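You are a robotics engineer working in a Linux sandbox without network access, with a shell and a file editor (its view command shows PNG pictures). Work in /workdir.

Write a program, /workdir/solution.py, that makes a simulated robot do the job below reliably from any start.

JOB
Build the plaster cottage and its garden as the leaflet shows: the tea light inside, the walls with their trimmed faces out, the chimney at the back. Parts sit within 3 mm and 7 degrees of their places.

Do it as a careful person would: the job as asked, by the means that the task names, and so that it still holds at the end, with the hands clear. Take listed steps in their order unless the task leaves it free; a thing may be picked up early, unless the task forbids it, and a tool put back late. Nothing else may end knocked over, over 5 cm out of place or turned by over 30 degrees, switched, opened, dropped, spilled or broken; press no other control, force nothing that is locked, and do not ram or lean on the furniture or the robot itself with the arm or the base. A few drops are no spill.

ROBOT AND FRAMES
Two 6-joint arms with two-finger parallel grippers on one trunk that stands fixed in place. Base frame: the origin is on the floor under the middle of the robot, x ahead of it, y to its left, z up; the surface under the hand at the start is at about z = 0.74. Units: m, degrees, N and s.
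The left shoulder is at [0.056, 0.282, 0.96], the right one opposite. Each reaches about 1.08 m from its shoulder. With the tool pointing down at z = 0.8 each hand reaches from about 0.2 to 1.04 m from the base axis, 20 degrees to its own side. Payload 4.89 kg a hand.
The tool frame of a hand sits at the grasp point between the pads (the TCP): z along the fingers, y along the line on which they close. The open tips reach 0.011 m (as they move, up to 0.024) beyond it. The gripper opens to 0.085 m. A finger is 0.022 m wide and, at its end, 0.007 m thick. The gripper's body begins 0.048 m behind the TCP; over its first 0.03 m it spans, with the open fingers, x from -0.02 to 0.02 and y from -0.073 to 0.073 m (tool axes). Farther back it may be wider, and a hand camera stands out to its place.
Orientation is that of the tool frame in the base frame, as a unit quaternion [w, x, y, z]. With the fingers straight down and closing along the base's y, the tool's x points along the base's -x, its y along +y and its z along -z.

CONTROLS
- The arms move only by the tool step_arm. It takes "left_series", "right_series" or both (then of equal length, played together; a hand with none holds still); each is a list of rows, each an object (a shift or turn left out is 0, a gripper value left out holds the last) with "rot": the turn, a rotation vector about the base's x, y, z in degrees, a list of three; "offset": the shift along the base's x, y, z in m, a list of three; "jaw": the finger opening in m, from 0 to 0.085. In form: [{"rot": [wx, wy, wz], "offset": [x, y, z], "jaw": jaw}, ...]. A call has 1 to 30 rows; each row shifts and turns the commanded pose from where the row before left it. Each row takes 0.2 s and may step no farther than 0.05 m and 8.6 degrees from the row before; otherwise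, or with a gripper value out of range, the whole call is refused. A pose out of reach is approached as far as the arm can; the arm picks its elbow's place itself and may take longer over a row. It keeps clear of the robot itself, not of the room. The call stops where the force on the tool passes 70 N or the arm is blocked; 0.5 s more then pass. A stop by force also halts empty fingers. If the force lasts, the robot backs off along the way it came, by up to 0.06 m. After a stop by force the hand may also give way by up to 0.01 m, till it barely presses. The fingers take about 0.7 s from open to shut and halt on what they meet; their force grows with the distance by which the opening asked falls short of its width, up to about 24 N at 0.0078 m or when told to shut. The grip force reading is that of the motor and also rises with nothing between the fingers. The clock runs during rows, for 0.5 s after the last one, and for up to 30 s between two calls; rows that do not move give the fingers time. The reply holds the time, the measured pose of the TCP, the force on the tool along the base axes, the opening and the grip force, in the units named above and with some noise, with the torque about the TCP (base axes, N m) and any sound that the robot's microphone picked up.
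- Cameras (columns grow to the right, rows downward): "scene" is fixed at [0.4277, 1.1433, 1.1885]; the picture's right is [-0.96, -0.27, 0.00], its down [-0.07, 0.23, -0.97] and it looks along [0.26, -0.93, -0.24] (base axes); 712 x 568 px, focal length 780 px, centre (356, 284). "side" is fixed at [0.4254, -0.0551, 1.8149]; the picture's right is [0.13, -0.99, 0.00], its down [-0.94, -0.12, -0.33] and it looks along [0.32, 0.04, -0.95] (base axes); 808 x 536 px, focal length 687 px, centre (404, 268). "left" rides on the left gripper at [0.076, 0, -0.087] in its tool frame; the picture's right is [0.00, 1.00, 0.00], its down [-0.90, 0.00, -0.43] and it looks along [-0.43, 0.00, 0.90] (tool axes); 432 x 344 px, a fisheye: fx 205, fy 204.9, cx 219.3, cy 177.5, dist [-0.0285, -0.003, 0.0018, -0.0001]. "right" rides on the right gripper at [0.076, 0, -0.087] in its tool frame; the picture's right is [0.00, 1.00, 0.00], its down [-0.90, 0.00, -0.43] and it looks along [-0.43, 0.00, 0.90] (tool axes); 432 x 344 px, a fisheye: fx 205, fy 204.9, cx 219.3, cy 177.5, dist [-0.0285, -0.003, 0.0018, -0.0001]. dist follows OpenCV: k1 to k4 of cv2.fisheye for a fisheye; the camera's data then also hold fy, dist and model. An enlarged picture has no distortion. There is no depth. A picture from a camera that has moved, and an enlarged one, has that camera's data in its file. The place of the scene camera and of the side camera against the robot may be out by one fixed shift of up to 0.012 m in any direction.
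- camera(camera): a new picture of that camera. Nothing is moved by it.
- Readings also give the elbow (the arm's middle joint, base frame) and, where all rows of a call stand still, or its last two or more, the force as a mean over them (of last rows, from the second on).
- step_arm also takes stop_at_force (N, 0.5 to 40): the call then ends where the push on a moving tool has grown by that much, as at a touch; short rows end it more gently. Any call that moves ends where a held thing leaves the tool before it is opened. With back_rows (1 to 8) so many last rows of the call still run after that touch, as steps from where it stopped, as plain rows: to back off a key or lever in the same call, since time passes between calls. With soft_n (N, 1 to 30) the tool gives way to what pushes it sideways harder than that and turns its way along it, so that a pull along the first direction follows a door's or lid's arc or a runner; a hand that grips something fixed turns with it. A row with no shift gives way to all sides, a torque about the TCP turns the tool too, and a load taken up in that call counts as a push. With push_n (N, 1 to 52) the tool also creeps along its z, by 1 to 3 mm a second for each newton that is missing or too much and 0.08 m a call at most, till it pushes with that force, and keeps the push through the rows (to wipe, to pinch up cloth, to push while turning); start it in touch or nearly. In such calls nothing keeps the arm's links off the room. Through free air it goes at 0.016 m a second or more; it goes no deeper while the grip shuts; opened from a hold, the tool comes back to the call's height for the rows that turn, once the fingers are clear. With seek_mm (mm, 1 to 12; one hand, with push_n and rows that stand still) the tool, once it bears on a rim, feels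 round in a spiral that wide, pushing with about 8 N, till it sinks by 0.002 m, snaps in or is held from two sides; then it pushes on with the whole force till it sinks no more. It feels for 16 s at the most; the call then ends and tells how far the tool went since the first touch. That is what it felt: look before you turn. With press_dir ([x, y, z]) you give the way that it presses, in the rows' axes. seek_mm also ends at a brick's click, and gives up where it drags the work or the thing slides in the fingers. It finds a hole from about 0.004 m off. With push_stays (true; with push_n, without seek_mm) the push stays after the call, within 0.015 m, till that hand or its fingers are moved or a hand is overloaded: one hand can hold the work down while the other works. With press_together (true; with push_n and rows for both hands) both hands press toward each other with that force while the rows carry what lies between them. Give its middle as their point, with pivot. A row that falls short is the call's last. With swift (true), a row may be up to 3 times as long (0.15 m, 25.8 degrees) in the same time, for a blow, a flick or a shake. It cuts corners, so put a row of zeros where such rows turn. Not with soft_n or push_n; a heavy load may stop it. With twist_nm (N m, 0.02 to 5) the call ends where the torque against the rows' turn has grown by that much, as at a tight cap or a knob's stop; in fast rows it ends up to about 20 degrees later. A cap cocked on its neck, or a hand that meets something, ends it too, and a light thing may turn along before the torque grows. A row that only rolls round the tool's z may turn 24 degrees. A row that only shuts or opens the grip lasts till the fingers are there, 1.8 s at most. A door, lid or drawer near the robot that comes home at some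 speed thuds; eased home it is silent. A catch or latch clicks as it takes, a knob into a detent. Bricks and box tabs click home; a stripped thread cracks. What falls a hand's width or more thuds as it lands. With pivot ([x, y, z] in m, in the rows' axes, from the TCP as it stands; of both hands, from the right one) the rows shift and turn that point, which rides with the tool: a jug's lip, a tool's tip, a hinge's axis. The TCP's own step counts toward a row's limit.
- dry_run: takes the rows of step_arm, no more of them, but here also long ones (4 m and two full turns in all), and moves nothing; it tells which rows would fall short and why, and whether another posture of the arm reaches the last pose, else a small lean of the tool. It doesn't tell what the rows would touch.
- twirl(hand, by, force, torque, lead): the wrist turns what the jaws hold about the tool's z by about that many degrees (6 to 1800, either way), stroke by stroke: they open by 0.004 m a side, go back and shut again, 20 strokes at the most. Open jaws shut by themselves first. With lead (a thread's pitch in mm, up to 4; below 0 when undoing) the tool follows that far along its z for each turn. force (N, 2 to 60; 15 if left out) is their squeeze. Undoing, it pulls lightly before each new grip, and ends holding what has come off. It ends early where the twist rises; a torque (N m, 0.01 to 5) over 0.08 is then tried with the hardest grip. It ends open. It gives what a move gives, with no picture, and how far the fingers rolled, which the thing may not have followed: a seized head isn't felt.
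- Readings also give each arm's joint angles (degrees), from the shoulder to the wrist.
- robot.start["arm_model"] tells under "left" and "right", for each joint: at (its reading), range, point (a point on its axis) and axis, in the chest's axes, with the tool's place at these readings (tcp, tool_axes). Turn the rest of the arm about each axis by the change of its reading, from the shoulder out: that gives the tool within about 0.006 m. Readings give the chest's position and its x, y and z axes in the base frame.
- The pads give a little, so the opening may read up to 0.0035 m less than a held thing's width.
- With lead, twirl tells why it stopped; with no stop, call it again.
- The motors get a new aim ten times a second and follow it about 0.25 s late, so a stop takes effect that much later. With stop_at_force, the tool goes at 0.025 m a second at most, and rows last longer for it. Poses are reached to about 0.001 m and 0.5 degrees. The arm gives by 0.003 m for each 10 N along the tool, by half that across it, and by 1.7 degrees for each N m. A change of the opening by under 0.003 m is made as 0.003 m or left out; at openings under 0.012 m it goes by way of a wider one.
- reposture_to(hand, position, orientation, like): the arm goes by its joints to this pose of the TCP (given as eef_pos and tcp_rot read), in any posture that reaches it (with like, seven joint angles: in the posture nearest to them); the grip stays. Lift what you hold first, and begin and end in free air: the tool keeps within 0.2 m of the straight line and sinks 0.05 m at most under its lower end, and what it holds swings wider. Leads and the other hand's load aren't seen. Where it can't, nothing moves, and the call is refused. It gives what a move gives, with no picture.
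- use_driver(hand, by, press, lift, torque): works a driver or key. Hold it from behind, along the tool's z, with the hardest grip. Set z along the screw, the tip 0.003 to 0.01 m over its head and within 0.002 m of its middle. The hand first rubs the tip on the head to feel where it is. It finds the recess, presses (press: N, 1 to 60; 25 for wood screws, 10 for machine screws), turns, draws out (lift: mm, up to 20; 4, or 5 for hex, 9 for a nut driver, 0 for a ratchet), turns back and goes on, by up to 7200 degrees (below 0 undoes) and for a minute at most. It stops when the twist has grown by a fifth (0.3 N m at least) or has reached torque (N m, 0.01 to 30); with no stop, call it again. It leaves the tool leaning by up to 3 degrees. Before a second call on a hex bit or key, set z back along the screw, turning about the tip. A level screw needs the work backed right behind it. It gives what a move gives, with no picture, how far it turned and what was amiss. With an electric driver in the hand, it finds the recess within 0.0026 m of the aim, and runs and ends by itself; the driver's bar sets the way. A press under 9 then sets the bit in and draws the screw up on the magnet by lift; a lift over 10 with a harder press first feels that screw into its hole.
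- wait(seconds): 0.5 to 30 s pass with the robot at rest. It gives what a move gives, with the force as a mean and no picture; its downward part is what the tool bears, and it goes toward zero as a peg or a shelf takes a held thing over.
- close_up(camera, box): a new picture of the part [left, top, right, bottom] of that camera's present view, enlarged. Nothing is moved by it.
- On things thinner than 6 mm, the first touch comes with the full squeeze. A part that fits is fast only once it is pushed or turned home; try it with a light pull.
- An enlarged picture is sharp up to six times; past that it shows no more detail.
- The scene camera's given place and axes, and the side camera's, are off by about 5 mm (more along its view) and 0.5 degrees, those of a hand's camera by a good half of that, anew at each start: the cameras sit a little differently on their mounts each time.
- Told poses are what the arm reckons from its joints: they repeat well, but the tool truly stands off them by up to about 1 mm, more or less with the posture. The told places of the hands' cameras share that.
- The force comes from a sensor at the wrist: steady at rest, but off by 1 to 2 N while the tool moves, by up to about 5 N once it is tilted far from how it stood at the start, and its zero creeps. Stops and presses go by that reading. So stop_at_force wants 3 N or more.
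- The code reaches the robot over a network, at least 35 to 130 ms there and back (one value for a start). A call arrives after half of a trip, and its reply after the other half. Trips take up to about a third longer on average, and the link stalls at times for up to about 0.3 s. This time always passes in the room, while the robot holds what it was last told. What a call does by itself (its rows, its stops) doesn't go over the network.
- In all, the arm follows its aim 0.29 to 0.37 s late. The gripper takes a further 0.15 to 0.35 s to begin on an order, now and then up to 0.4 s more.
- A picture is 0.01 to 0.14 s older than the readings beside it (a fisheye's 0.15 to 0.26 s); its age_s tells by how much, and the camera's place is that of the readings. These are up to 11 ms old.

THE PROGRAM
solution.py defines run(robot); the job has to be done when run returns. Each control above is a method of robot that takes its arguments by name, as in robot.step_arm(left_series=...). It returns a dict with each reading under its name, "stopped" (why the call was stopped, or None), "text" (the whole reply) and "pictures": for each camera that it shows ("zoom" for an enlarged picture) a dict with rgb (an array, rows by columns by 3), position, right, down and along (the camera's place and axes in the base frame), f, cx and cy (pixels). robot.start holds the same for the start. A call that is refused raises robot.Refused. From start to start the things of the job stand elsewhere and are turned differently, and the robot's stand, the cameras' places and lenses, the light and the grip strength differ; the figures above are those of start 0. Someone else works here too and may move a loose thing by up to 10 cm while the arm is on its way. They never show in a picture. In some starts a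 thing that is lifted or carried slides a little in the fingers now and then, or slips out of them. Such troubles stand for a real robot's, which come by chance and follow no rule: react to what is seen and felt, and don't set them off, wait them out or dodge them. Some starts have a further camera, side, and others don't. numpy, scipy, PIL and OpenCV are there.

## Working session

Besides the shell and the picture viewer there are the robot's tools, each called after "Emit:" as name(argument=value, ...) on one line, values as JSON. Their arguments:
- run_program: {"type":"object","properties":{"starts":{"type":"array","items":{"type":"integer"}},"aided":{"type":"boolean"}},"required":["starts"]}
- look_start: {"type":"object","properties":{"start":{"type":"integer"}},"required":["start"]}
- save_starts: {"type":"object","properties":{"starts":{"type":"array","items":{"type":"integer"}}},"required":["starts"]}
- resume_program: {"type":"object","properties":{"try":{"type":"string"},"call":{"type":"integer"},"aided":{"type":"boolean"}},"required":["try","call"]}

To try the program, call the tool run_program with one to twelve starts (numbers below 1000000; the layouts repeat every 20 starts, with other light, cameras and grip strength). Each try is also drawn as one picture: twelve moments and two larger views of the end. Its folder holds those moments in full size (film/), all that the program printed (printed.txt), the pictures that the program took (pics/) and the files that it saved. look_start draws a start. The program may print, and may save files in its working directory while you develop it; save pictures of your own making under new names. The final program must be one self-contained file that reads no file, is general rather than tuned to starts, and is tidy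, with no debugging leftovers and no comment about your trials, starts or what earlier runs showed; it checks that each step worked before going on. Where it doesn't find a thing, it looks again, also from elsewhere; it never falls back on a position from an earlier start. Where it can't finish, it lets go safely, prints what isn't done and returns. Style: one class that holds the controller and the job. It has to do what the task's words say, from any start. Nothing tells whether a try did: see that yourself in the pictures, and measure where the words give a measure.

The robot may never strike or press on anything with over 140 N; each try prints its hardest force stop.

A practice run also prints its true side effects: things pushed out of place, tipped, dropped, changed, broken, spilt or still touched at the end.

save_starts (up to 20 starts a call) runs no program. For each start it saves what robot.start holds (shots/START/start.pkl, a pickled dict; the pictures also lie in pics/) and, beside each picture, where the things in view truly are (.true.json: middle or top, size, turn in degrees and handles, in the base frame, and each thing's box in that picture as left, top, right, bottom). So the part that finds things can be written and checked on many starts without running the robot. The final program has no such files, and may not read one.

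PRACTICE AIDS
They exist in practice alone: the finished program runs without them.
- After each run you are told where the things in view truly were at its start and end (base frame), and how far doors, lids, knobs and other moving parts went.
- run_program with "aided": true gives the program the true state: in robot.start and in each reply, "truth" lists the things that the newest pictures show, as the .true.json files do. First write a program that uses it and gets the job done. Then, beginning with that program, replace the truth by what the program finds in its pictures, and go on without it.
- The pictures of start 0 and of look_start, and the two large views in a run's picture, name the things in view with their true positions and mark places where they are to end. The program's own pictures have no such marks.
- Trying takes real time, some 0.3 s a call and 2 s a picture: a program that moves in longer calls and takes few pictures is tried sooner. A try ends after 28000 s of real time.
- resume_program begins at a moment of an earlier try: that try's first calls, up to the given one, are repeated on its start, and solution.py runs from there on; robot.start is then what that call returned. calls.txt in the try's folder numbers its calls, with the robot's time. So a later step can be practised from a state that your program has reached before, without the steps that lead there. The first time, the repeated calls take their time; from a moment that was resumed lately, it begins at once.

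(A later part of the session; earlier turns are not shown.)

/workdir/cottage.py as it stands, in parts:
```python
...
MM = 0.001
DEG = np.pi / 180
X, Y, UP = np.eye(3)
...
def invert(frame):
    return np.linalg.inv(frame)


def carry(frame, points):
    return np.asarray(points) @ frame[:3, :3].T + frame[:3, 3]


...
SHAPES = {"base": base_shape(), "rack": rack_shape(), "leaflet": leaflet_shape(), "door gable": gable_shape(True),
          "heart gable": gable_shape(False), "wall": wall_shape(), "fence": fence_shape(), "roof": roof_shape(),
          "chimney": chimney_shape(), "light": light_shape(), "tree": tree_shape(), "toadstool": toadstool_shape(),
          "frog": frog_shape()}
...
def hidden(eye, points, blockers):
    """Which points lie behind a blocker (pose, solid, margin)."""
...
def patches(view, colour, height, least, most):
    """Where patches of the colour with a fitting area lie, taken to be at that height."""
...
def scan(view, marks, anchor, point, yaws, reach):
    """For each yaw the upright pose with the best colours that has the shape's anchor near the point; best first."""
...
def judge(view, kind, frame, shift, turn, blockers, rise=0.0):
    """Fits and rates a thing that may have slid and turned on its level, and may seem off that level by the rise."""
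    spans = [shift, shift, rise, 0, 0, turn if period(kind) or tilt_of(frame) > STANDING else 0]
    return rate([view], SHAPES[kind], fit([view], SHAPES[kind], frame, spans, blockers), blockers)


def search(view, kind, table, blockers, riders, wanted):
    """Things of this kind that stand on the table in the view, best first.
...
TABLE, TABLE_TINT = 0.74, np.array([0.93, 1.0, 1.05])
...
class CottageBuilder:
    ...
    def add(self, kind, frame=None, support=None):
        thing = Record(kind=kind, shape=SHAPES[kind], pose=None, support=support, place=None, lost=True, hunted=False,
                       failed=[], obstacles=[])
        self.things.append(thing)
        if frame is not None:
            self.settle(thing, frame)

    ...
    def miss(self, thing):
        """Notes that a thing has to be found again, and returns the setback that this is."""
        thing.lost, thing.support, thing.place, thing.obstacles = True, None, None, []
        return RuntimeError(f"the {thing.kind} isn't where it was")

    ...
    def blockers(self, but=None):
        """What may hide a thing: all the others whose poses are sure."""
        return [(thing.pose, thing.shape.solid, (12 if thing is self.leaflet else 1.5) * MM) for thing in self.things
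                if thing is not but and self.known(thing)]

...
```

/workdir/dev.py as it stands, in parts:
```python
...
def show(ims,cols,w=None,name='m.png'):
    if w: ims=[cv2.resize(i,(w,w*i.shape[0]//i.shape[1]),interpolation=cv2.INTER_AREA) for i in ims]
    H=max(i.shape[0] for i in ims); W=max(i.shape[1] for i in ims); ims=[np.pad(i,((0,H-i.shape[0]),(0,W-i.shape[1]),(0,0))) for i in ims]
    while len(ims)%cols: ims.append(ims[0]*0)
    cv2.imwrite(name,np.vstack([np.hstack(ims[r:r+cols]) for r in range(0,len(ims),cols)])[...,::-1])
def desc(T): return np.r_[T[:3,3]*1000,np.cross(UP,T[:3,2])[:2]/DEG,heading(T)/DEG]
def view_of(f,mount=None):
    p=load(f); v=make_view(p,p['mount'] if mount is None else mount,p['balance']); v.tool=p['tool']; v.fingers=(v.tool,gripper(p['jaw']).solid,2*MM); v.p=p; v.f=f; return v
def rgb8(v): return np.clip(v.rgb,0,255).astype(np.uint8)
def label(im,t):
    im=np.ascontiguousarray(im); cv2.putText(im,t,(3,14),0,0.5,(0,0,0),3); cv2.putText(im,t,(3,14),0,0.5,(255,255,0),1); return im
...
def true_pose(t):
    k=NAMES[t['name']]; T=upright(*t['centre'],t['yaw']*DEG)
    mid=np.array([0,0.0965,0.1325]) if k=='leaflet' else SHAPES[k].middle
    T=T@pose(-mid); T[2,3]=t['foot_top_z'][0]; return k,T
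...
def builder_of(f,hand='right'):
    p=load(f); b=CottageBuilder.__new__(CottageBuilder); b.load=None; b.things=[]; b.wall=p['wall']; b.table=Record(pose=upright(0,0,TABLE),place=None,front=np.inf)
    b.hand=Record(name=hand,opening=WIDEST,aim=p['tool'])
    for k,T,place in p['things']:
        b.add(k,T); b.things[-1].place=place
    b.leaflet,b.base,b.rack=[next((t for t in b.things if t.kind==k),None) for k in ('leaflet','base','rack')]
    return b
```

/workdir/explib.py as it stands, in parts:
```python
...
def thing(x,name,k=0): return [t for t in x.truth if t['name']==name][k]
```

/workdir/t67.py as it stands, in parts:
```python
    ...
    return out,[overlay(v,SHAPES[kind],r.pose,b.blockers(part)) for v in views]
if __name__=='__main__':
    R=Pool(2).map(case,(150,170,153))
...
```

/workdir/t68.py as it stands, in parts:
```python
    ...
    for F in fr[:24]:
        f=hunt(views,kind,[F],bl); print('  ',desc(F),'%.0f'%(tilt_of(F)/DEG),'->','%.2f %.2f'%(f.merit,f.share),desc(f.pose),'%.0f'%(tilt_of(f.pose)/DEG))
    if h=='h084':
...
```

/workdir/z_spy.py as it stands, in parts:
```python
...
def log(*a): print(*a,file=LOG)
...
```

View /workdir/runs/055_start148/film.png

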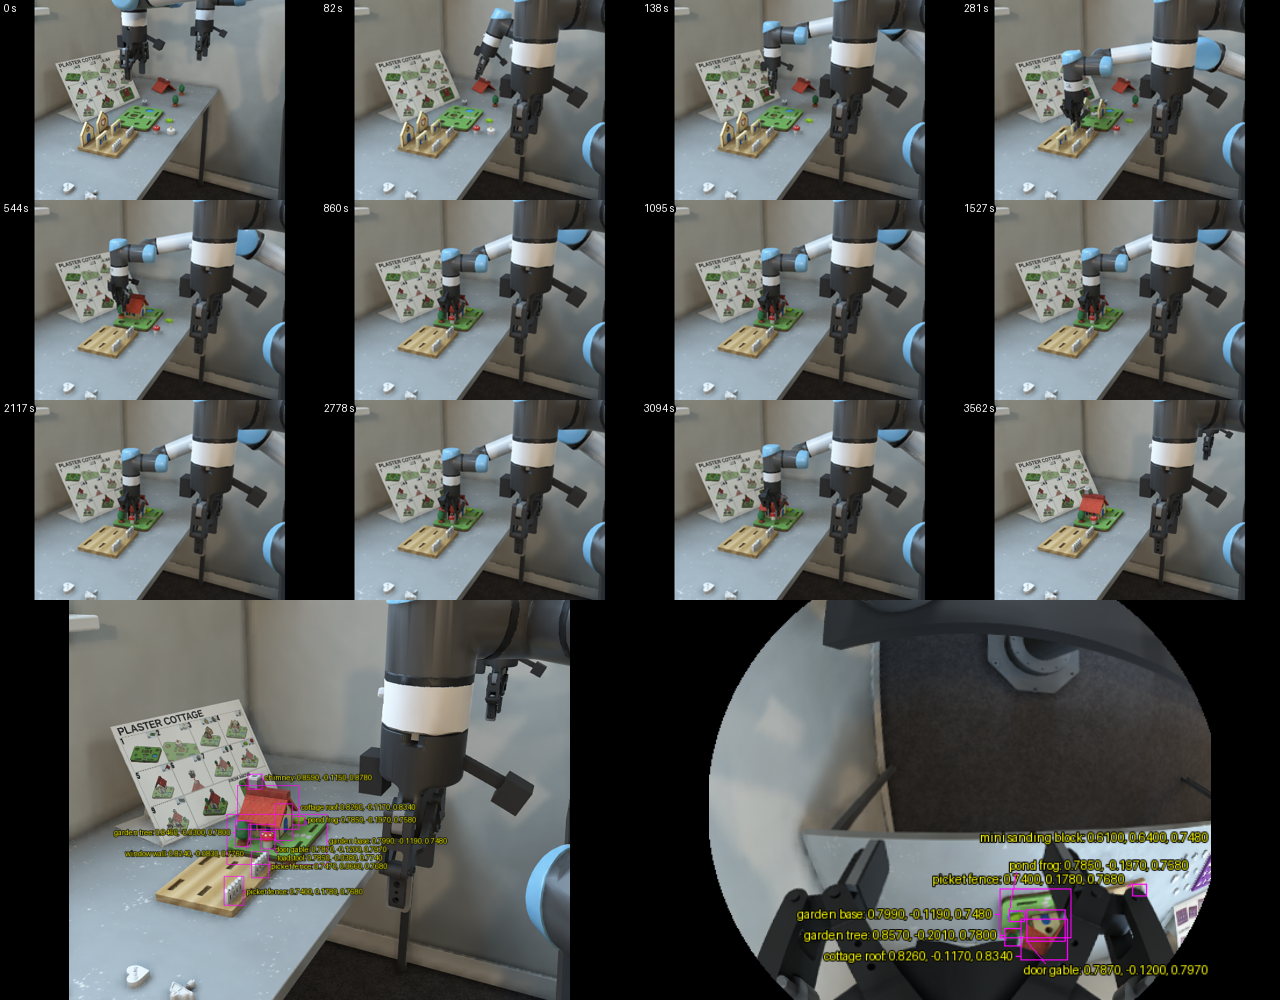

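```bash
cd /workdir && python3 - <<'E'
import glob,re,collections,numpy as np
R=collections.defaultdict(list)
for f in sorted(glob.glob('runs/0[45]*/log.txt')+glob.glob('runs/032*/log.txt')):
    for l in open(f):
        m=re.search(r'(v\d+) confirm (base|rack|roof) (FAIL)? merit ([\d.]+) share ([\d.]+) n (\d+) d \[([^\]]*)\] err \[([^\]]*)\] yaw (\S+)',l)
        if m:
            e=np.array(m.group(8).split(),float); bad=np.hypot(*e[:2])>3.5 or abs(float(m.group(9)))>2.5
            R[m.group(2),bad].append((float(m.group(4)),float(m.group(5)),int(m.group(6)),bool(m.group(3)),f.split('/')[1],m.group(1),e[:2],m.group(9)))
for k,v in sorted(R.items()):
    a=np.array([x[:3] for x in v]); print(k,len(v),'merit',np.percentile(a[:,0],[0,.5,1,5,50,100]).round(2),'share',np.percentile(a[:,1],[0,.5,1,5,50,100]).round(2))
    if k[1]:
        seen=collections.Counter()
        for x in v:
            if x[1]>.3 and seen[x[4]]<2: seen[x[4]]+=1; print('    ',x)
    else:
        for x in sorted(v,key=lambda x:x[1])[:10]: print('    ',x)
E
grep -h -A12 "squeeze 2.0 gap 8.* force [0-9]\." runs/055*/log.txt | cut -c1-150 | grep -v "confirm base\|line" | head -70
```

```text
('base', False) 2727 merit [0.27 0.66 0.73 0.8  0.94 1.  ] share [0.7  0.74 0.78 0.84 0.98 1.  ]
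     (0.53, 0.7, 649, False, '053_start153', 'v57', array([-0.5, -0.4]), '-0.5')
     (0.7, 0.71, 309, False, '032_start133', 'v104', array([-0.7, -1.3]), '-0.8')
     (0.65, 0.71, 628, False, '052_start170', 'v33', array([-0.4, -2.7]), '0.2')
     (0.54, 0.71, 636, False, '053_start153', 'v54', array([-0.1, -1.1]), '-0.5')
     (0.55, 0.71, 638, False, '053_start153', 'v60', array([-0.3, -0.6]), '-0.5')
     (0.55, 0.71, 641, False, '053_start153', 'v63', array([-0.4, -1.2]), '-0.7')
     (0.68, 0.72, 610, False, '052_start170', 'v34', array([-0.5, -3.1]), '0.2')
     (0.68, 0.72, 625, False, '052_start170', 'v35', array([-0.5, -2.8]), '0.1')
     (0.54, 0.72, 649, False, '053_start153', 'v51', array([-0.6, -0.7]), '-0.5')
     (0.6, 0.73, 649, False, '052_start170', 'v31', array([-0.4, -2.5]), '0.3')
('base', np.True_) 109 merit [0.02 0.02 0.02 0.04 0.44 0.52] share [0.1  0.1  0.1  0.17 0.55 0.59]
     (0.35, 0.43, 239, False, '055_start148', 'v100', array([21.9,  2.9]), '0.3')
     (0.46, 0.58, 153, False, '055_start148', 'v101', array([21.8,  2.3]), '0.3')
     (0.09, 0.35, 222, True, '055_start153', 'v130', array([-7.2, -5. ]), '1.7')
     (0.09, 0.35, 220, True, '055_start153', 'v150', array([-7.9, -5. ]), '1.7')
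('rack', False) 362 merit [0.64 0.66 0.68 0.76 0.95 0.99] share [0.68 0.7  0.71 0.8  0.98 1.  ]
     (0.67, 0.68, 200, False, '032_start128', 'v26', array([-0.8, -0.2]), '0.5')
     (0.68, 0.7, 235, False, '032_start136', 'v30', array([-0.3,  1.7]), '-0.0')
     (0.64, 0.7, 357, False, '053_start150', 'v25', array([-0.4,  0.6]), '-0.2')
     (0.7, 0.71, 156, False, '052_start170', 'v50', array([ 1.5, -1.3]), '-0.3')
     (0.7, 0.71, 148, False, '052_start170', 'v51', array([ 1.4, -1.2]), '-0.3')
     (0.7, 0.71, 147, False, '055_start148', 'v34', array([-0.5,  0.7]), '0.3')
     (0.71, 0.72, 157, False, '052_start170', 'v49', array([ 1.8, -1.5]), '-0.2')
     (0.66, 0.73, 363, False, '053_start170', 'v25', array([-0.6,  1. ]), '-0.3')
     (0.66, 0.73, 364, False, '053_start54', 'v27', array([-0.4,  1.6]), '-0.4')
     (0.73, 0.74, 152, False, '052_start170', 'v52', array([ 1.6, -1.4]), '-0.3')
('rack', np.True_) 14 merit [0.05 0.05 0.05 0.06 0.18 0.37] share [0.07 0.07 0.07 0.08 0.24 0.48]
     (0.34, 0.45, 400, True, '055_start150', 'v108', array([ 4.2, 19.6]), '-0.2')
     (0.37, 0.48, 417, True, '055_start150', 'v109', array([ 4. , 18.6]), '-0.2')
     (0.29, 0.37, 404, True, '055_start151', 'v47', array([17. , 28.6]), '-0.3')
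     (0.26, 0.35, 430, True, '055_start151', 'v48', array([17.4, 30.3]), '-0.2')
     (0.29, 0.44, 202, False, '055_start153', 'v28', array([-8.6, 25.1]), '0.9')
('roof', False) 418 merit [0.47 0.51 0.53 0.66 0.79 0.96] share [0.48 0.52 0.56 0.68 0.82 0.96]
     (0.47, 0.48, 186, False, '032_start131', 'v64', array([1.2, 1.4]), '0.5')
     (0.49, 0.5, 318, False, '040_start49', 'v70', array([ 2. , -0.1]), '0.2')
     (0.51, 0.52, 314, False, '040_start49', 'v71', array([ 1.8, -0.3]), '0.1')
     (0.52, 0.55, 332, False, '032_start129', 'v107', array([2.5, 0.6]), '-0.8')
     (0.52, 0.56, 332, False, '032_start129', 'v73', array([2.1, 0.9]), '-0.8')
     (0.55, 0.57, 300, False, '032_start139', 'v68', array([ 0.6, -0.2]), '0.5')
     (0.57, 0.58, 417, False, '032_start135', 'v106', array([ 0.2, -1.3]), '0.1')
     (0.59, 0.61, 287, False, '032_start139', 'v113', array([ 0.7, -0.6]), '0.5')
     (0.61, 0.63, 290, False, '040_start59', 'v93', array([ 2.6, -0.3]), '0.4')
     (0.6, 0.63, 169, False, '054_start146', 'v77', array([0.4, 0.2]), '-0.4')
('roof', np.True_) 23 merit [0.01 0.01 0.01 0.02 0.06 0.63] share [0.04 0.04 0.04 0.05 0.14 0.63]
     (0.63, 0.63, 202, False, '032_start134', 'v63', array([ 3.7, -0.6]), '-0.2')
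     (0.09, 0.45, 513, True, '054_start141', 'v68', array([  1.2, -20.8]), '-0.4')
     (0.09, 0.45, 506, True, '054_start141', 'v69', array([  1.8, -20. ]), '-0.1')
     (0.06, 0.34, 541, True, '054_start142', 'v58', array([  5.6, -19. ]), '-1.2')
     (0.16, 0.31, 551, True, '054_start142', 'v59', array([ 2.1, -9.7]), '-2.2')
     (0.12, 0.31, 529, True, '054_start144', 'v67', array([-26.4,  -8.3]), '1.8')
749s c399 l   squeeze 2.0 gap 8.0 force 3.9
749s c399 l   gripped fence [-0.1 -0.7  0.4] gap 8.0 3.9
753s c402 l v109   in hand fence centre [0. 0.] foot 0.0 turn -0.0 true [0.7 0.  0.7] tilt 0
755s c404 l v110   in hand fence centre [0. 0.] foot 0.0 turn 0.0 true [-0.1 -0.   0.2] tilt 0
762s c406 l   feel False load [ 0.8 -0.1  5.5 -0.1 -0.1  0.1] [-0.9 -0.3 -0.2]
768s c410 l v111 confirm fence  merit 0.65 share 0.68 n 450 d [ 0.1 -0.3  0.8] err [ 0.2  0.5 -0.4] yaw 0.6 tilt 0
768s c410 l misfit 0.12 left fence [0.3 0.1 0.  0.  0.  0.8]
768s c410 l INJECT moved base [-43.3  11.9   0.    0.    0.    3. ]
768s c410 l == PLAN right fence left  cost 1.1 [ 13.    0.   40.5  -0.    0.  180. ] w 8 at [708.  224.9 748.    0.    0.  -61.3] cpu 0
--
788s c418 l   squeeze 2.0 gap 8.0 force 2.6
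788s c418 l   gripped fence [-0.1 -0.6  0.3] gap 8.0 2.6
793s c421 l v114   in hand fence centre [0. 0.] foot 0.0 turn -0.0 true [ 0.4 -0.2  0.9] tilt 0
793s c421 l MISS base sight 1773
793s c421 l RECOVER NoneType: None
799s c425 l v115 sighting base 0.85 err [0.4 0.3 0. ] yaw -0.3 tilt 0
802s c427 l v116   in hand fence centre [0. 0.] foot 0.0 turn -0.0 true [-0.9 -1.2  0.4] tilt 0
804s c429 l v117   in hand fence centre [-0.  0.] foot -0.0 turn -0.0 true [-0.9 -0.8  0.5] tilt 0
814s c434 l   TRUE-SLIDE fence [-0.9  0.   3. ] tilt 0 gap 8.0 z 0.761 rows 26
814s c434 l   feel False load [-0.   0.1  4.2 -0.1 -0.   0.3] [-0.6 -0.7 -0.6]
818s c436 l == PLAN right fence right  cost 1.5 [ 13.    0.   40.5  -0.    0.  180. ] w 8 at [654.2 -50.  739.7   0.    0.  -30. ] cpu 0
--
840s c445 r   squeeze 2.0 gap 8.0 force 3.6
840s c445 r   gripped fence [ 0.3  0.  -0.4] gap 8.0 3.6
844s c448 r v120   in hand fence centre [ 0. -0.] foot 0.0 turn -0.0 true [ 0.3 -0.3  0.8] tilt 0
846s c450 r v121   in hand fence centre [0. 0.] foot 0.0 turn 0.0 true [-0.4 -0.6 -0. ] tilt 0
858s c456 r   TRUE-SLIDE fence [ 1.9 -0.3  4.6] tilt 7 gap 8.0 z 0.772 rows 26
858s c456 r   feel False load [ 0.4 -0.1  6.4  0.1 -0.2  0.2] [ 0.2  0.1 -0.1]
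865s c460 r v122 confirm fence  merit 0.69 share 0.74 n 454 d [-0.6 -1.1  0. ] err [-0.4 -0.9 -0.4] yaw -0.3 tilt 0
865s c460 r misfit 0.42 right fence [ 1.1 -0.7  0.   0.   0.   0. ]
865s c460 r misfit 0.06 roof [ 0.1  0.1  0.   0.   0.  -0.5]
--
784s c421 l   squeeze 2.0 gap 8.0 force 3.6
784s c421 l   gripped fence [-0.2  0.   0.2] gap 8.0 3.6
789s c424 l v113   in hand fence centre [0. 0.] foot 0.0 turn -0.0 true [ 0.8 -0.2  0.1] tilt 0
790s c426 l v114   in hand fence centre [ 0. -0.] foot 0.0 turn -0.0 true [0.6 0.3 0.8] tilt 0
797s c428 l   feel False load [ 0.1  0.   5.9 -0.  -0.2  0.2] [0.8 0.5 0.6]
802s c432 l v115 confirm fence  merit 0.69 share 0.73 n 450 d [ 0.6 -0.6  0.9] err [-0.3  0.6 -0.4] yaw 0.9 tilt 0
802s c432 l misfit 0.30 left fence [0.6 0.6 0.  0.  0.  0.9]
802s c432 l == PLAN right fence right  cost 2.2 [14.3 -0.  41.1 -0.  -5.  -0. ] w 8 at [ 774.1  178.6  748.     0.     0.  -104.1] cpu 0
811s c435 r v116 confirm rack  merit 0.98 share 1.00 n 280 d [ 0.6 -0.1 -0.3] err [ 0.4  0.5 -1.3] yaw -0.3 tilt 0
--
824s c441 r   squeeze 2.0 gap 8.0 force 5.2
824s c441 r   gripped fence [-0.4  0.   0.4] gap 8.0 5.2
829s c444 r v118   in hand fence centre [-0.8 -1.1] foot -0.5 turn -0.8 true [-0.  -0.1  0.1] tilt 0
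831s c446 r v119   in hand fence centre [-0.9 -1.2] foot -0.8 turn -0.3 true [-0.3 -0.5  0. ] tilt 1
839s c450 r   feel False load [ 0.2 -0.4 13.4 -0.1 -0.1  0. ] [0.4 0.1 0.8]
841s c452 r v120   in hand fence centre [-1.  -0.9] foot -0.7 turn -0.8 true [ 0.1 -0.3  0.1] tilt 0
846s c454 r   feel False load [ 0.1  0.3 13.2 -0.   0.1  0.1] [0.3 0.6 0.9]
850s c455 r   SEEK [ -0.5   0.2 -11.2]  it sank and bears again, or is held from two sides; the com
--
634s c371 r   squeeze 2.0 gap 8.0 force 3.6
634s c371 r   gripped fence [ 0.3 -0.3  0.4] gap 8.0 3.6
642s c374 r v107   in hand fence centre [-0.  0.] foot -0.0 turn 0.0 true [ 1.3 -0.6 -0.1] tilt 2
644s c376 r v108   in hand fence centre [0. 0.] foot 0.0 turn -0.0 true [ 0.9  0.1 -0.7] tilt 2
653s c380 r   feel False load [ 0.7  0.5  6.  -0.1 -0.4  0. ] [0.2 0.1 0.9]
659s c384 r v109 confirm fence  merit 0.45 share 0.62 n 454 d [ 0.7 -0.5  0.6] err [-0.3  1.  -0.4] yaw 1.3 tilt 0
659s c384 r misfit 0.29 left fence [-0.8 -0.4  0.   0.   0.   0.6]
659s c384 r INJECT moved base [-35.6  11.3   0.    0.    0.    3.7]
659s c384 r == PLAN right fence right  cost 1.4 [13.  -0.  40.5 -0.  -0.  -0. ] w 8 at [607.3 269.7 748.    0.    0.  -70.6] cpu 0
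--
680s c392 r   squeeze 2.0 gap 8.0 force 5.5
680s c392 r   gripped fence [-0.4 -0.   0.2] gap 8.0 5.5
688s c395 r v112   in hand fence centre [-0. -0.] foot -0.0 turn 0.0 true [-0.2 -0.4  0.6] tilt 0
688s c395 r MISS base sight 1773
688s c395 r RECOVER NoneType: None
694s c399 r v113 sighting base 0.27 err [-1.3 -0.5  0. ] yaw -178.9 tilt 0
700s c405 r v116 sighting base 0.33 err [-6.2  0.8  0. ] yaw 1.7 tilt 0
705s c409 r v118 sighting base 0.27 err [5.2 2.3 0. ] yaw -179.8 tilt 0
709s c411 r v119 sighting base 0.23 err [-28.7 -14.9   0. ] yaw 2.3 tilt 0
```

```bash
cd /workdir && cat z_exp.py; ls runs/050_start56; tail -25 runs/050_start56/solution.py; head -5 runs/050_start56/calls.txt; grep -n "squeeze" runs/055_start120/log.txt | tail -7; awk '/680s c392/{f=1} f' runs/055_start153/log.txt | cut -c1-160 | head -60
```

```text
import pickle,traceback,time
np.set_printoptions(precision=1,suppress=True,linewidth=200)
NAMES={'garden base':'base','panel rack':'rack','door gable':'door gable','heart gable':'heart gable','window wall':'wall','picket fence':'fence','cottage roof':'roof','chimney':'chimney','battery tea light':'light','garden tree':'tree','toadstool':'toadstool','pond frog':'frog','leaflet':'leaflet'}
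LOG=open('log.txt','w',buffering=1)
def log(*a): print(*a,file=LOG)
def desc(T): return np.r_[T[:3,3]*1000,np.cross(UP,T[:3,2])[:2]/DEG,heading(T)/DEG]
def delta(A,B): return np.r_[(B-A)[:3,3]*1000,turn_between(A,B)/DEG]
class Spy:
    def __init__(s,r): s.r=r; s.start=r.start; s.Refused=r.Refused; s.truth=r.start.get('truth'); s.pic=None; s.calls=0; s.stop=None
    def __getattr__(s,k):
        def f(**a):
            o=getattr(s.r,k)(**a); s.calls+=1
            if o.get('pictures'): s.pic=list(o['pictures'].values())[0]
            if o.get('truth') is not None: s.truth=o['truth']
            if o.get('stopped') and 'as was asked' not in o['stopped'] and 'it sank' not in o['stopped']: log('   STOP',s.calls,o['stopped'][:400]); s.stop=1
            if o.get('heard'): log('   SOUND',s.calls,o['heard'])
            return o
        return f
_judge=judge
def judge(view,kind,frame,shift,turn,blockers):
    f=_judge(view,kind,frame,shift,turn,blockers); view.last=f; return f
class Saver(CottageBuilder):
    n=0
    def L(s,*a): log(f"{s.readings['t']:.0f}s c{s.robot.calls} {s.hand.name[0] if s.hand else ''}",*a)
    def err(s,kind,T):
        c=carry(T,SHAPES[kind].middle); ts=[t for t in s.robot.truth or [] if NAMES.get(t['name'])==kind]
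        if not ts or kind=='leaflet': return ''
        t=min(ts,key=lambda t:length(c-t['centre']))
        return f"err {(c-t['centre'])*1000} yaw {wrap(heading(T)-t['yaw']*DEG,period(kind) or 1e-9)/DEG:.1f} tilt {t['tilt']}"
    def picture(self,points=None):
        v=super().picture(points); v.n=self.n
        p=dict(self.robot.pic); p.update(truth=self.robot.truth,tool=v.tool,jaw=self.gap(),hand=self.hand.name,balance=self.hand.balance,mount=self.hand.mount,
            things=[(t.kind,t.pose,t.place) for t in self.things if not t.lost],table=TABLE,held=(self.load.part.kind,self.load.held) if self.load else None,t=self.readings['t'])
        p['rgb']=cv2.imencode('.png',np.ascontiguousarray(p['rgb']))[1]
        pickle.dump(p,open('v%03d.pkl'%self.n,'wb')); self.n+=1
        return v
    def calibrate(s,thing):
        v=super().calibrate(thing); s.L('calibrated',delta(np.eye(4),s.hand.mount),'z %.4f'%thing.pose[2,3],s.err(thing.kind,thing.pose)); return v
    def sighting(s,view,thing):
        f=super().sighting(view,thing)
        if f and f.merit>.2: s.L(f'v{view.n} sighting',thing.kind,'%.2f'%f.merit,s.err(thing.kind,f.pose))
        return f
    def confirm(s,view,thing,*a):
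        b=thing.pose; r=super().confirm(view,thing,*a); f=view.last
        s.L(f'v{view.n} confirm',thing.kind,f'merit {f.merit:.2f} share {f.share:.2f} n {f.count} d',delta(b,f.pose)[[0,1,5]],s.err(thing.kind,f.pose)); return r
    def plan(s,name):
        p,m=super().plan(name); s.L('== PLAN',name,m.hand,'relay' if not m.spot.place else '',f'cost {m.cost:.1f}',desc(m.grip.tool),'at',desc(p.pose)[[0,1,5]]); return p,m
    def line_up(s,goal,point):
        c=s.robot.calls; super().line_up(goal,point); s.L('  line',s.robot.calls-c,(carry(s.tool(),point)-carry(goal,point))*1000,delta(goal,s.tool())[3:],'spare %.0f elbow %.0f'%(posture(s.hand.name,s.tool()).spare*1000,s.readings[s.hand.name+'_joint angles'][3]))
    def feel(s,depth,step):
        g=shifted(s.hand.aim,-UP*depth); r=super().feel(depth,step); s.L('  feel',r,'load' if s.load else '',delta(g,s.tool()),np.array(s.readings[s.hand.name+'_force'])); return r
    def true_of(s):
        T=s.tool()@s.load.held; c=carry(T,s.load.part.shape.middle); ts=[t for t in s.robot.truth or [] if NAMES.get(t['name'])==s.load.part.kind]
        if not ts: return None,None
        t=min(ts,key=lambda t:length(c-t['centre'])); e=(np.array(t['centre'])-c)*1000; y=s.tool()[:3,1]
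        return np.array([e@unit(np.cross(y,UP)),e@y,e[2]]),t
    def check_load(s,view):
        super().check_load(view); e,t=s.true_of()
        d=(view.tool@s.load.seen)@invert(view.tool@s.load.held); y=view.tool[:3,1]; ax=unit(np.cross(y,UP)); P=view.tool@s.load.held
        c=carry(P,s.load.part.shape.middle); dc=(carry(d,c)-c)*1000; df=(carry(d,P[:3,3])-P[:3,3])*1000
        s.L(f'v{view.n}   in hand {s.load.part.kind} centre',np.array([dc@ax,dc[2]]),'foot %.1f'%(df@ax),'turn %.1f'%(turn_between(np.eye(4),d)@y/DEG),*(('true',e,'tilt',t['tilt']) if t else ()))
    def seek(s,w):
        z=s.tool(); super().seek(w); s.L('  SEEK',delta(z,s.tool())[:3],str(s.readings['stopped'])[30:90])
    def rise(s,least=0.02):
        if s.load and not hasattr(s.load,'e') and s.robot.truth:
            s.load.e=s.true_of()[0]; s.load.tilt=0; s.L('  gripped',s.load.part.kind,s.load.e,'gap %.1f'%(s.gap()*1000),s.readings[s.hand.name+'_grip_force'])
            if s.load.grip.width<.012: s.picture(carry(s.tool()@s.load.held,s.load.part.shape.corners*1.3))
        super().rise(least)
    def play(s,tools,**o):
        r=super().play(tools,**o)
        if s.load and getattr(s.load,'e',None) is not None:
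            e,t=s.true_of()
            if t and length(e-s.load.e)>1.9: s.L('  TRUE-SLIDE',s.load.part.kind,e-s.load.e,'tilt',t['tilt'],'gap %.1f'%(s.gap()*1000),'z %.3f'%t['centre'][2],'rows',len(tools)); s.load.e=e
        return r
    def misfit(s,part,spot):
        r=super().misfit(part,spot); s.L('misfit %.2f'%r,desc(invert(spot.support.pose@spot.seat)@part.pose)); return r
    def recover(s):
        s.L('RECOVER',traceback.format_exc().splitlines()[-1]); super().recover()
def run(robot):
    b=Saver(Spy(robot))
    try: b.build()
    except Exception: log(traceback.format_exc()); print(traceback.format_exc()[-100:])
    b.L('END')


def true_pose(t):
    k=NAMES[t['name']]; T=upright(*t['centre'],t['yaw']*DEG)
    mid=np.array([0,0.0965,0.1325]) if k=='leaflet' else SHAPES[k].middle
    T=T@pose(-mid); T[2,3]=t['foot_top_z'][0]; return k,T
class Exp(Saver):
    def rise(s,least=0.02):
        if s.load and not hasattr(s.load,'e'): s.load.e=s.true_of()[0]; s.load.z0=s.tool()[2,3]; s.load.t0=s.readings['t']
        CottageBuilder.rise(s,least)
    def feel(s,d,st): return CottageBuilder.feel(s,d,st)
    def play(s,tools,**o):
        a=s.hand.aim; r=CottageBuilder.play(s,tools,**o)
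        if s.load and getattr(s.load,'e',None) is not None:
            e,t=s.true_of()
            if t and (length(e-s.load.e)>1.9 or not r):
                s.L('  EV',s.n,s.load.part.kind,e-s.load.e,'tilt',t['tilt'],'gap %.1f'%(s.gap()*1000),'z %.3f'%t['centre'][2],'dt %.1f'%(s.readings['t']-s.load.t0),'h',np.rint([(T[2,3]-s.load.z0)*1000 for T in [a]+tools[:12]]).astype(int)); s.load.e=e
        return r
    def build(s):
        s.use('right'); s.things=[]; s.wall=-0.62
        tr=list(s.robot.truth)
        for t in tr:
            if t['name'] in NAMES: s.add(*true_pose(t))
        s.base=None
        parts=[t for t in s.things if t.kind not in FURNISHINGS]
        rng=np.random.default_rng(int(abs(s.tool()[0,3])*1e5)); s.n=0; moves={}
        for it in range(60):
            if s.n>=20 or not parts: break
            part=parts[rng.integers(len(parts))]
            c=carry(part.pose,part.shape.middle); ts=[t for t in s.robot.truth if NAMES.get(t['name'])==part.kind]
            if not ts: continue
            t=min(ts,key=lambda t:length(c-t['centre']))
            if t['tilt']>3: continue
            s.settle(part,true_pose(t)[1])
            sc=Record(kind=part.kind,obstacles=s.obstacles(part),hand='right',known={})
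            m=best_move(sc,part.pose,make_spot(s.table,invert(s.table.pose)@part.pose,'table'),6)
            if not m or m.hand!='right': continue
            s.n+=1
            try:
                tool=part.pose@m.grip.tool; s.hand.opening=m.grip.opening
                s.travel(s.above(tool,0.02)); s.go(tool,step=0.015); s.set_fingers(m.grip.width-SQUEEZE)
                s.load=Record(part=part,grip=m.grip,held=invert(m.grip.tool)); s.rise(0.022)
                up=s.aloft(s.hand.aim); far=shifted(up,[-0.12,0.1*np.sign(-0.2-up[1,3]),0.02])
                s.go(up,far); s.robot.wait(seconds=1.5); s.go(up)
                e,t=s.true_of(); y=s.tool()[:3,1]; fix=-(e[0]*unit(np.cross(y,UP))+e[2]*UP)*MM*(length(e)>1.9)
                s.go(shifted(tool,fix+UP*0.012),step=0.03); s.feel(0.0115,2*MM); s.set_fingers(m.grip.opening); s.load=None; s.rise()
            except Setback as x:
                s.L('SETBACK',s.n,part.kind,str(x)[:80]); s.load=None; s.readings=s.robot.wait(seconds=1)
                c=carry(part.pose,part.shape.middle); ts=[t for t in s.robot.truth if NAMES.get(t['name'])==part.kind]
                if ts: t=min(ts,key=lambda t:length(c-t['centre'])); s.L('   LANDED',(t['centre']-c)*1000,'tilt',t['tilt'])
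                s.hand.opening=WIDEST; s.rise(0.05); s.L('   truth',[(t['name'],t['tilt']) for t in s.robot.truth if t['tilt']>3 and t['name']!='leaflet'])
        s.L('done',s.n)
def run(robot):
    b=Exp(Spy(robot))
    try: b.build()
    except Exception: log(traceback.format_exc()); print(traceback.format_exc()[-100:])
calls.txt
film
film.png
printed.txt
solution.py
def run(robot):
    s=robot.start
    h=min(("left","right"),key=lambda h:s[h+"_gripper_width"])
    print(h,s[h+"_gripper_width"],s[h+"_grip_force"])
    r=robot.step_arm(**{h+"_series":[{"jaw":0.002}]})
    print(r[h+"_gripper_width"],r[h+"_grip_force"],r.get("heard"))
    r=robot.wait(seconds=1)
    print(r[h+"_gripper_width"],r[h+"_grip_force"],r.get("heard"))
1 2.5 s step_arm
2 5.0 s step_arm
3 5.0 s camera
4 6.4 s step_arm
5 6.4 s camera
269:704s c378 r   squeeze 25.0 gap 32.0 force 19.6
285:743s c398 l   squeeze 5.4 gap 8.0 force 3.9
286:749s c399 l   squeeze 2.0 gap 8.0 force 3.9
303:783s c417 l   squeeze 5.4 gap 8.0 force 2.9
304:788s c418 l   squeeze 2.0 gap 8.0 force 2.6
320:834s c444 r   squeeze 5.4 gap 8.0 force 2.9
321:840s c445 r   squeeze 2.0 gap 8.0 force 3.6
680s c392 r   squeeze 2.0 gap 8.0 force 5.5
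680s c392 r   gripped fence [-0.4 -0.   0.2] gap 8.0 5.5
688s c395 r v112   in hand fence centre [-0. -0.] foot -0.0 turn 0.0 true [-0.2 -0.4  0.6] tilt 0
688s c395 r v112 confirm base FAIL merit 0.02 share 0.10 n 235 d [ 8.1  1.2 -1.5] err [-28.9  10.9   0.7] yaw 4.0 tilt 0
688s c395 r MISS base sight 1773
688s c395 r RECOVER NoneType: None
694s c399 r v113 sighting base 0.27 err [-1.3 -0.5  0. ] yaw -178.9 tilt 0
700s c405 r v116 sighting base 0.33 err [-6.2  0.8  0. ] yaw 1.7 tilt 0
705s c409 r v118 sighting base 0.27 err [5.2 2.3 0. ] yaw -179.8 tilt 0
709s c411 r v119 sighting base 0.23 err [-28.7 -14.9   0. ] yaw 2.3 tilt 0
716s c415 r v121 sighting base 0.35 err [-12.4   2.8   0. ] yaw 1.4 tilt 0
720s c416 r   TRUE-SLIDE fence [ 0.7 -0.5 -2.1] tilt 7 gap 8.0 z 1.062 rows 10
725s c421 r v124 sighting base 0.30 err [-12.4   1.8   0. ] yaw 1.3 tilt 0
732s c425 r v126   in hand fence centre [-0.5 -1.7] foot -2.7 turn 6.4 true [ 0.5 -0.5 -1.7] tilt 7
733s c427 r v127   in hand fence centre [-0.4 -1.8] foot -2.6 turn 6.5 true [ 0.6 -0.2 -1.9] tilt 0
737s c430 r   line 3 [-0.4  0.3 -0.2] [0.1 0.1 0. ] spare 328
742s c431 r   feel False load [-0.1  0.2  9.8 -0.   0.2 -0. ] [0.2 0.2 0.9]
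745s c433 r == PLAN right fence right  cost 1.1 [13.  -0.  40.5 -0.  -0.  -0. ] w 8 at [ 685.9 -300.   739.7    0.     0.   180. ] cpu 0
748s c435 r v128 confirm fence  merit 0.66 share 0.67 n 529 d [ 0.2 -0.2  1.6] err [ 0.1 -0.2  0.3] yaw 1.6 tilt 0
750s c437 r v129 hover fence share 0.85 merit 0.85 n 257 [-0.1  0.1 -0.3] err [ 0.1 -0.2  0.3] yaw 1.6 tilt 0
753s c438 r   feel True  [-0.1 -0.3  0.6 -0.1  0.   0.1] [ 0.2 -0.3  0.1]
760s c440 r   squeeze 5.4 gap 8.0 force 4.6
766s c441 r   squeeze 2.0 gap 8.0 force 4.5
766s c441 r   gripped fence [ 0.8 -0.6  0.6] gap 8.0 4.5
771s c444 r v130   in hand fence centre [-0.  0.] foot -0.0 turn -0.0 true [ 0.9 -0.2 -0. ] tilt 0
771s c444 r v130 confirm base FAIL merit 0.09 share 0.35 n 222 d [ 5.2 -7.7  0.4] err [-7.2 -5.   0.1] yaw 1.7 tilt 0
771s c444 r MISS base sight 1773
771s c444 r RECOVER NoneType: None
783s c454 r v134 sighting base 0.32 err [-6.5  0.2  0. ] yaw 1.6 tilt 0
788s c458 r v136 sighting base 0.30 err [-1.3 -5.6  0. ] yaw 7.9 tilt 0
793s c462 r v138 sighting base 0.28 err [5.1 2.4 0. ] yaw -179.9 tilt 0
799s c466 r v140 sighting base 0.33 err [-13.6   0.9   0. ] yaw 1.2 tilt 0
808s c472 r v143 sighting base 0.31 err [-12.3   1.9   0. ] yaw 1.3 tilt 0
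814s c475 r   TRUE-SLIDE fence [ 0.1  0.1 -2. ] tilt 6 gap 8.0 z 1.055 rows 10
816s c478 r v146   in hand fence centre [0. 0.] foot 0.0 turn -0.0 true [ 0.1  0.1 -1. ] tilt 2
818s c480 r v147   in hand fence centre [0. 0.] foot 0.0 turn 0.0 true [ 0.1 -0.8 -0.4] tilt 2
820s c482 r   line 2 [0.2 0.  0.2] [-0.5  0.1 -0.1] spare 297
826s c483 r   feel False load [-0.6  0.2  6.2 -0.3 -0.  -0.1] [0.7 0.3 0.8]
829s c485 r == PLAN right fence right  cost 1.1 [13.  -0.  40.5 -0.  -0.  -0. ] w 8 at [ 685.9 -300.   739.7    0.     0.   180. ] cpu 0
831s c487 r v148 confirm fence  merit 0.66 share 0.66 n 529 d [-0.2 -0.   1.6] err [-0.3 -0.   0.3] yaw 1.6 tilt 0
834s c489 r v149 hover fence share 0.84 merit 0.84 n 257 [-0.3  0.2 -0.5] err [-0.3 -0.   0.3] yaw 1.6 tilt 0
836s c490 r   feel True  [-0.6 -0.3 -0.4  0.2  0.   0.1] [0.1 0.  0.2]
843s c492 r   squeeze 5.4 gap 8.0 force 2.7
849s c493 r   squeeze 2.0 gap 8.0 force 3.3
849s c493 r   gripped fence [ 0.3 -1.   0.8] gap 8.0 3.3
854s c496 r v150   in hand fence centre [-0.  0.] foot -0.0 turn 0.0 true [0.3 0.4 0.9] tilt 0
854s c496 r v150 confirm base FAIL merit 0.09 share 0.35 n 220 d [ 5.7 -5.9  0.5] err [-7.9 -5.   0.2] yaw 1.7 tilt 0
854s c496 r MISS base sight 1773
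854s c496 r RECOVER NoneType: None
866s c506 r v154 sighting base 0.31 err [-7.3 -0.2  0. ] yaw 1.6 tilt 0
872s c510 r v156 sighting base 0.47 err [-7.  -3.3  0. ] yaw 2.5 tilt 0
876s c514 r v158 sighting base 0.27 err [5.1 2.8 0. ] yaw -179.7 tilt 0
883s c518 r v160 sighting base 0.33 err [-12.    3.1   0. ] yaw 1.2 tilt 0
891s c524 r v163 sighting base 0.29 err [-12.2   2.4   0. ] yaw 1.1 tilt 0
896s c528 r v165   in hand fence centre [-0.  0.] foot -0.0 turn -0.0 true [-0.2 -1.   0.7] tilt 0
898s c530 r v166   in hand fence centre [0. 0.] foot 0.0 turn -0.0 true [ 0.1 -0.2  0.9] tilt 1
900s c531 r   line 1 [-0.   0.2 -0. ] [ 0.1  0.1 -0.1] spare 299
905s c532 r   feel False load [-0.2  0.4  5.7  0.1  0.1 -0.1] [0.4 0.2 0.8]
908s c534 r == PLAN right fence right  cost 1.1 [13.  -0.  40.5 -0.  -0.  -0. ] w 8 at [ 685.9 -300.   739.7    0.     0.   180. ] cpu 0
910s c536 r v167 confirm fence  merit 0.65 share 0.66 n 529 d [-0.2 -0.3  1.6] err [-0.3 -0.3  0.3] yaw 1.6 tilt 0
```

```bash
cd /workdir && python3 - <<'E'
from dev import *
d='runs/055_start153/'
show([label(rgb8(view_of(d+'v%03d.pkl'%n)),str(n)) for n in (113,114,115,116,117,118)],3,w=430)
E
sed -n '395,404p' runs/055_start120/calls.txt | cut -c1-200
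```

```text
395 737.8 s close_up
396 740.6 s step_arm
397 741.8 s step_arm
398 743.0 s step_arm
399 748.8 s step_arm
400 750.4 s step_arm
401 752.8 s step_arm
402 752.9 s close_up
403 754.9 s step_arm
404 755.0 s close_up
```

View /workdir/m.png

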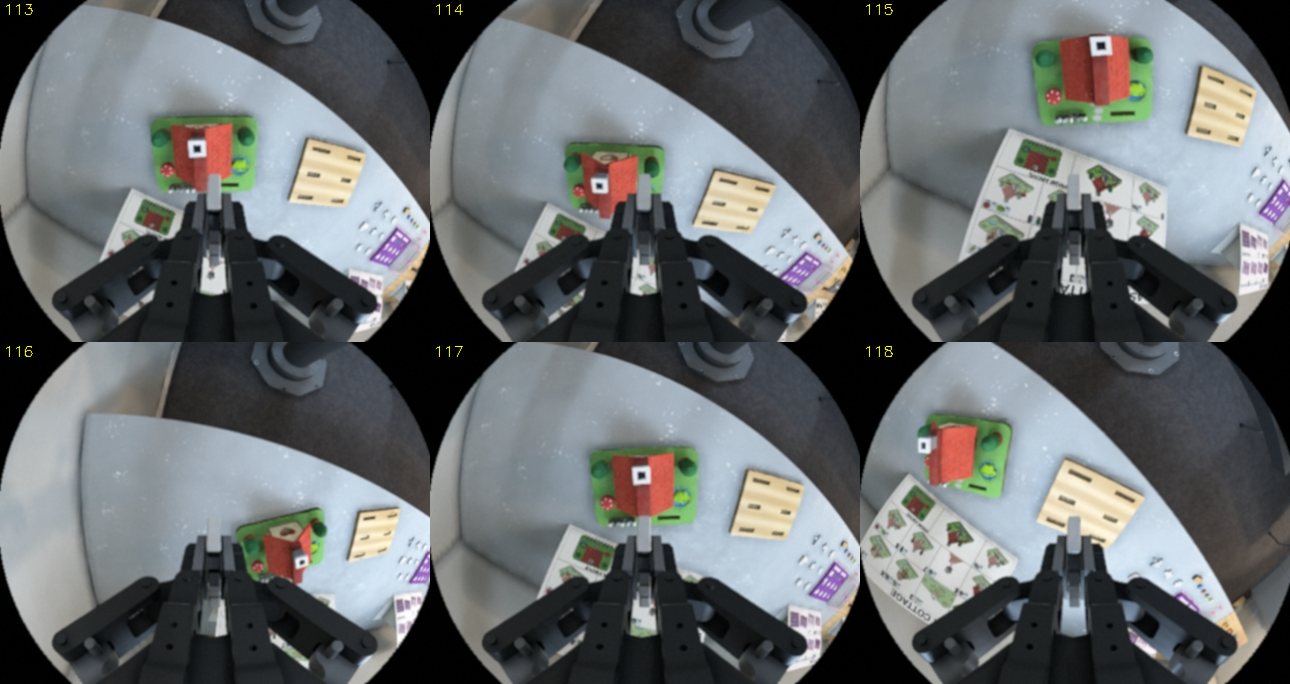

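```bash
cd /workdir && cat > t71.py <<'E'
from dev import *
import cottage
def setup(f):
    v=view_of(f); b=builder_of(f); p=v.p
    old=[T for k,T in p['lost'] if k=='base'][0]
    b.add('base',old); b.base=b.things[-1]
    for t in b.things:
        if t.place: t.support=b.base
    b.miss(b.base)
    tr=[t for t in p['truth'] if t['name']=='garden base']
    return v,b,(true_pose(tr[0])[1] if tr else None)
if __name__=='__main__':
  for n in (113,114,115,116,117,118):
    v,b,T=setup('runs/055_start153/v%03d.pkl'%n); thing=b.base
    riders=[(invert(thing.pose)@o.pose,o.shape.solid,4*MM) for o in b.riders(thing)]
    f=judge(v,'base',T,5*MM,2*DEG,b.blockers()+[(T@s,*r) for s,*r in riders]); print(n,'true: merit %.2f share %.2f whole %.2f'%(f.merit,f.share,f.whole),desc(invert(T)@f.pose))
    pts=patches(v,'green',TABLE+.016,9000e-6,60000e-6); print('  patches',[(carry(invert(T),q)*1000).round() for q in pts], 'all',[(carry(invert(T),q)*1000).round() for q in patches(v,'green',TABLE+.016,1500e-6,60000e-6)])
    marks={name:rows[~hidden(UP/2,rows[:,:3],riders)] for name,rows in SHAPES['base'].marks.items()}
    for q in pts:
        for F in scan(v,marks,np.array([0,0,.016]),q,np.arange(0,2*np.pi,15*DEG),.045)[:8]:
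            g=judge(v,'base',F,.02,10.5*DEG,b.blockers()+[(F@s,*r) for s,*r in riders]); print('    ',desc(invert(T)@F)[[0,1,5]],'->',desc(invert(T)@g.pose)[[0,1,5]],'%.2f %.2f'%(g.merit,g.share))
E
python3 t71.py
```

```text
113 true: merit 0.91 share 0.95 whole 0.48 [0.4  1.65 0.   0.   0.   1.14]
  patches [array([16., 16., 16.])] all [array([16., 16., 16.]), array([-130., -161.,   16.])]
     [ -0.73 -11.2  168.  ] -> [   0.16    1.41 -178.88] 0.27 0.54
     [   4.23  -41.1  -177.  ] -> [   1.19  -19.24 -177.7 ] 0.07 0.38
     [ -1.96 -16.72 153.  ] -> [-20.47 -27.29 159.69] 0.06 0.26
     [ -3.46 -16.87 -12.  ] -> [  0.62 -17.4   -0.06] 0.10 0.55
     [   6.75  -22.42 -162.  ] -> [   1.67  -19.35 -173.89] 0.09 0.42
     [-5.64 19.64 18.  ] -> [0.38 1.42 1.94] 0.20 0.89
     [-2.12 57.67  3.  ] -> [-1.14 44.93  2.07] 0.05 0.30
     [  4.9   14.82 138.  ] -> [  2.93  29.47 138.5 ] 0.03 0.16
114 true: merit 0.90 share 0.92 whole 0.34 [1.49 1.28 0.   0.   0.   0.85]
  patches [] all [array([ 7., 46., 16.]), array([-138., -153.,   16.])]
115 true: merit 0.93 share 0.94 whole 0.51 [-2.21  2.18  0.    0.    0.    1.22]
  patches [] all [array([ 75., -18.,  16.]), array([-81.,  -9.,  16.]), array([-132., -156.,   16.])]
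116 true: merit 0.81 share 0.83 whole 0.34 [2.48 4.56 0.   0.   0.   1.07]
  patches [array([-11.,  42.,  16.])] all [array([-11.,  42.,  16.])]
     [6.85 1.59 3.  ] -> [3.47 5.16 1.7 ] 0.86 0.86
     [  0.68 -14.95  18.  ] -> [1.6  8.44 4.85] 0.51 0.69
     [ -12.84    4.69 -117.  ] -> [ -18.78    5.33 -120.21] 0.09 0.20
     [ 11.03  31.47 -12.  ] -> [3.62 5.52 1.36] 0.48 0.72
     [ 20.15  -6.38 168.  ] -> [  2.34   8.01 178.57] 0.10 0.51
     [   4.7   -13.49 -147.  ] -> [ -10.32  -23.56 -155.31] 0.12 0.28
     [ -15.45   14.58 -102.  ] -> [ -27.15   -4.8  -100.94] 0.09 0.21
     [  8.13   1.41 -72.  ] -> [ -8.53 -11.76 -78.34] 0.20 0.43
117 true: merit 0.94 share 0.98 whole 0.50 [0.18 1.75 0.   0.   0.   1.28]
  patches [array([10.,  8., 16.])] all [array([10.,  8., 16.]), array([-130., -160.,   16.])]
     [-0.13 -3.38  3.  ] -> [0.1  1.59 1.81] 0.86 0.96
     [   0.31  -47.77 -177.  ] -> [   1.5   -58.36 -179.17] 0.18 0.31
     [  0.66  -8.73 168.  ] -> [  -0.14    1.51 -178.57] 0.29 0.62
     [ -5.83 -15.57 153.  ] -> [-15.69 -25.36 160.33] 0.06 0.27
     [   8.15  -21.48 -162.  ] -> [   3.07  -16.2  -173.57] 0.10 0.43
     [-7.84 13.97 18.  ] -> [-0.04  1.58  2.02] 0.18 0.90
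     [ -0.41  14.45 -12.  ] -> [0.26 1.83 1.53] 0.55 0.82
     [-17.39 -10.4  -72.  ] -> [-15.79 -18.9  -81.  ] 0.19 0.41
118 true: merit 0.86 share 0.86 whole 0.50 [-0.36 -3.64  0.    0.    0.    0.46]
  patches [array([61., 12., 16.])] all [array([61., 12., 16.]), array([-147., -157.,   16.]), array([-114., -663.,   16.])]
     [ 25.64   8.29 123.  ] -> [ 40.3   10.55 123.39] 0.02 0.13
     [ 10.24  29.36 -27.  ] -> [  1.7   33.03 -25.67] 0.11 0.22
     [  4.04 -18.61 168.  ] -> [  -0.26   -5.65 -179.85] 0.27 0.53
     [ 22.51  53.62 153.  ] -> [ 11.09  38.23 149.27] 0.07 0.15
     [15.21 45.57  3.  ] -> [-0.8  39.06  1.47] 0.05 0.25
     [   8.64  -12.9  -162.  ] -> [   9.4   -23.29 -165.49] 0.13 0.30
     [ 29.94  40.92 -42.  ] -> [ 19.    42.69 -44.22] 0.06 0.15
     [   9.43  -10.27 -177.  ] -> [   0.05   -5.43 -178.67] 0.14 0.59
```

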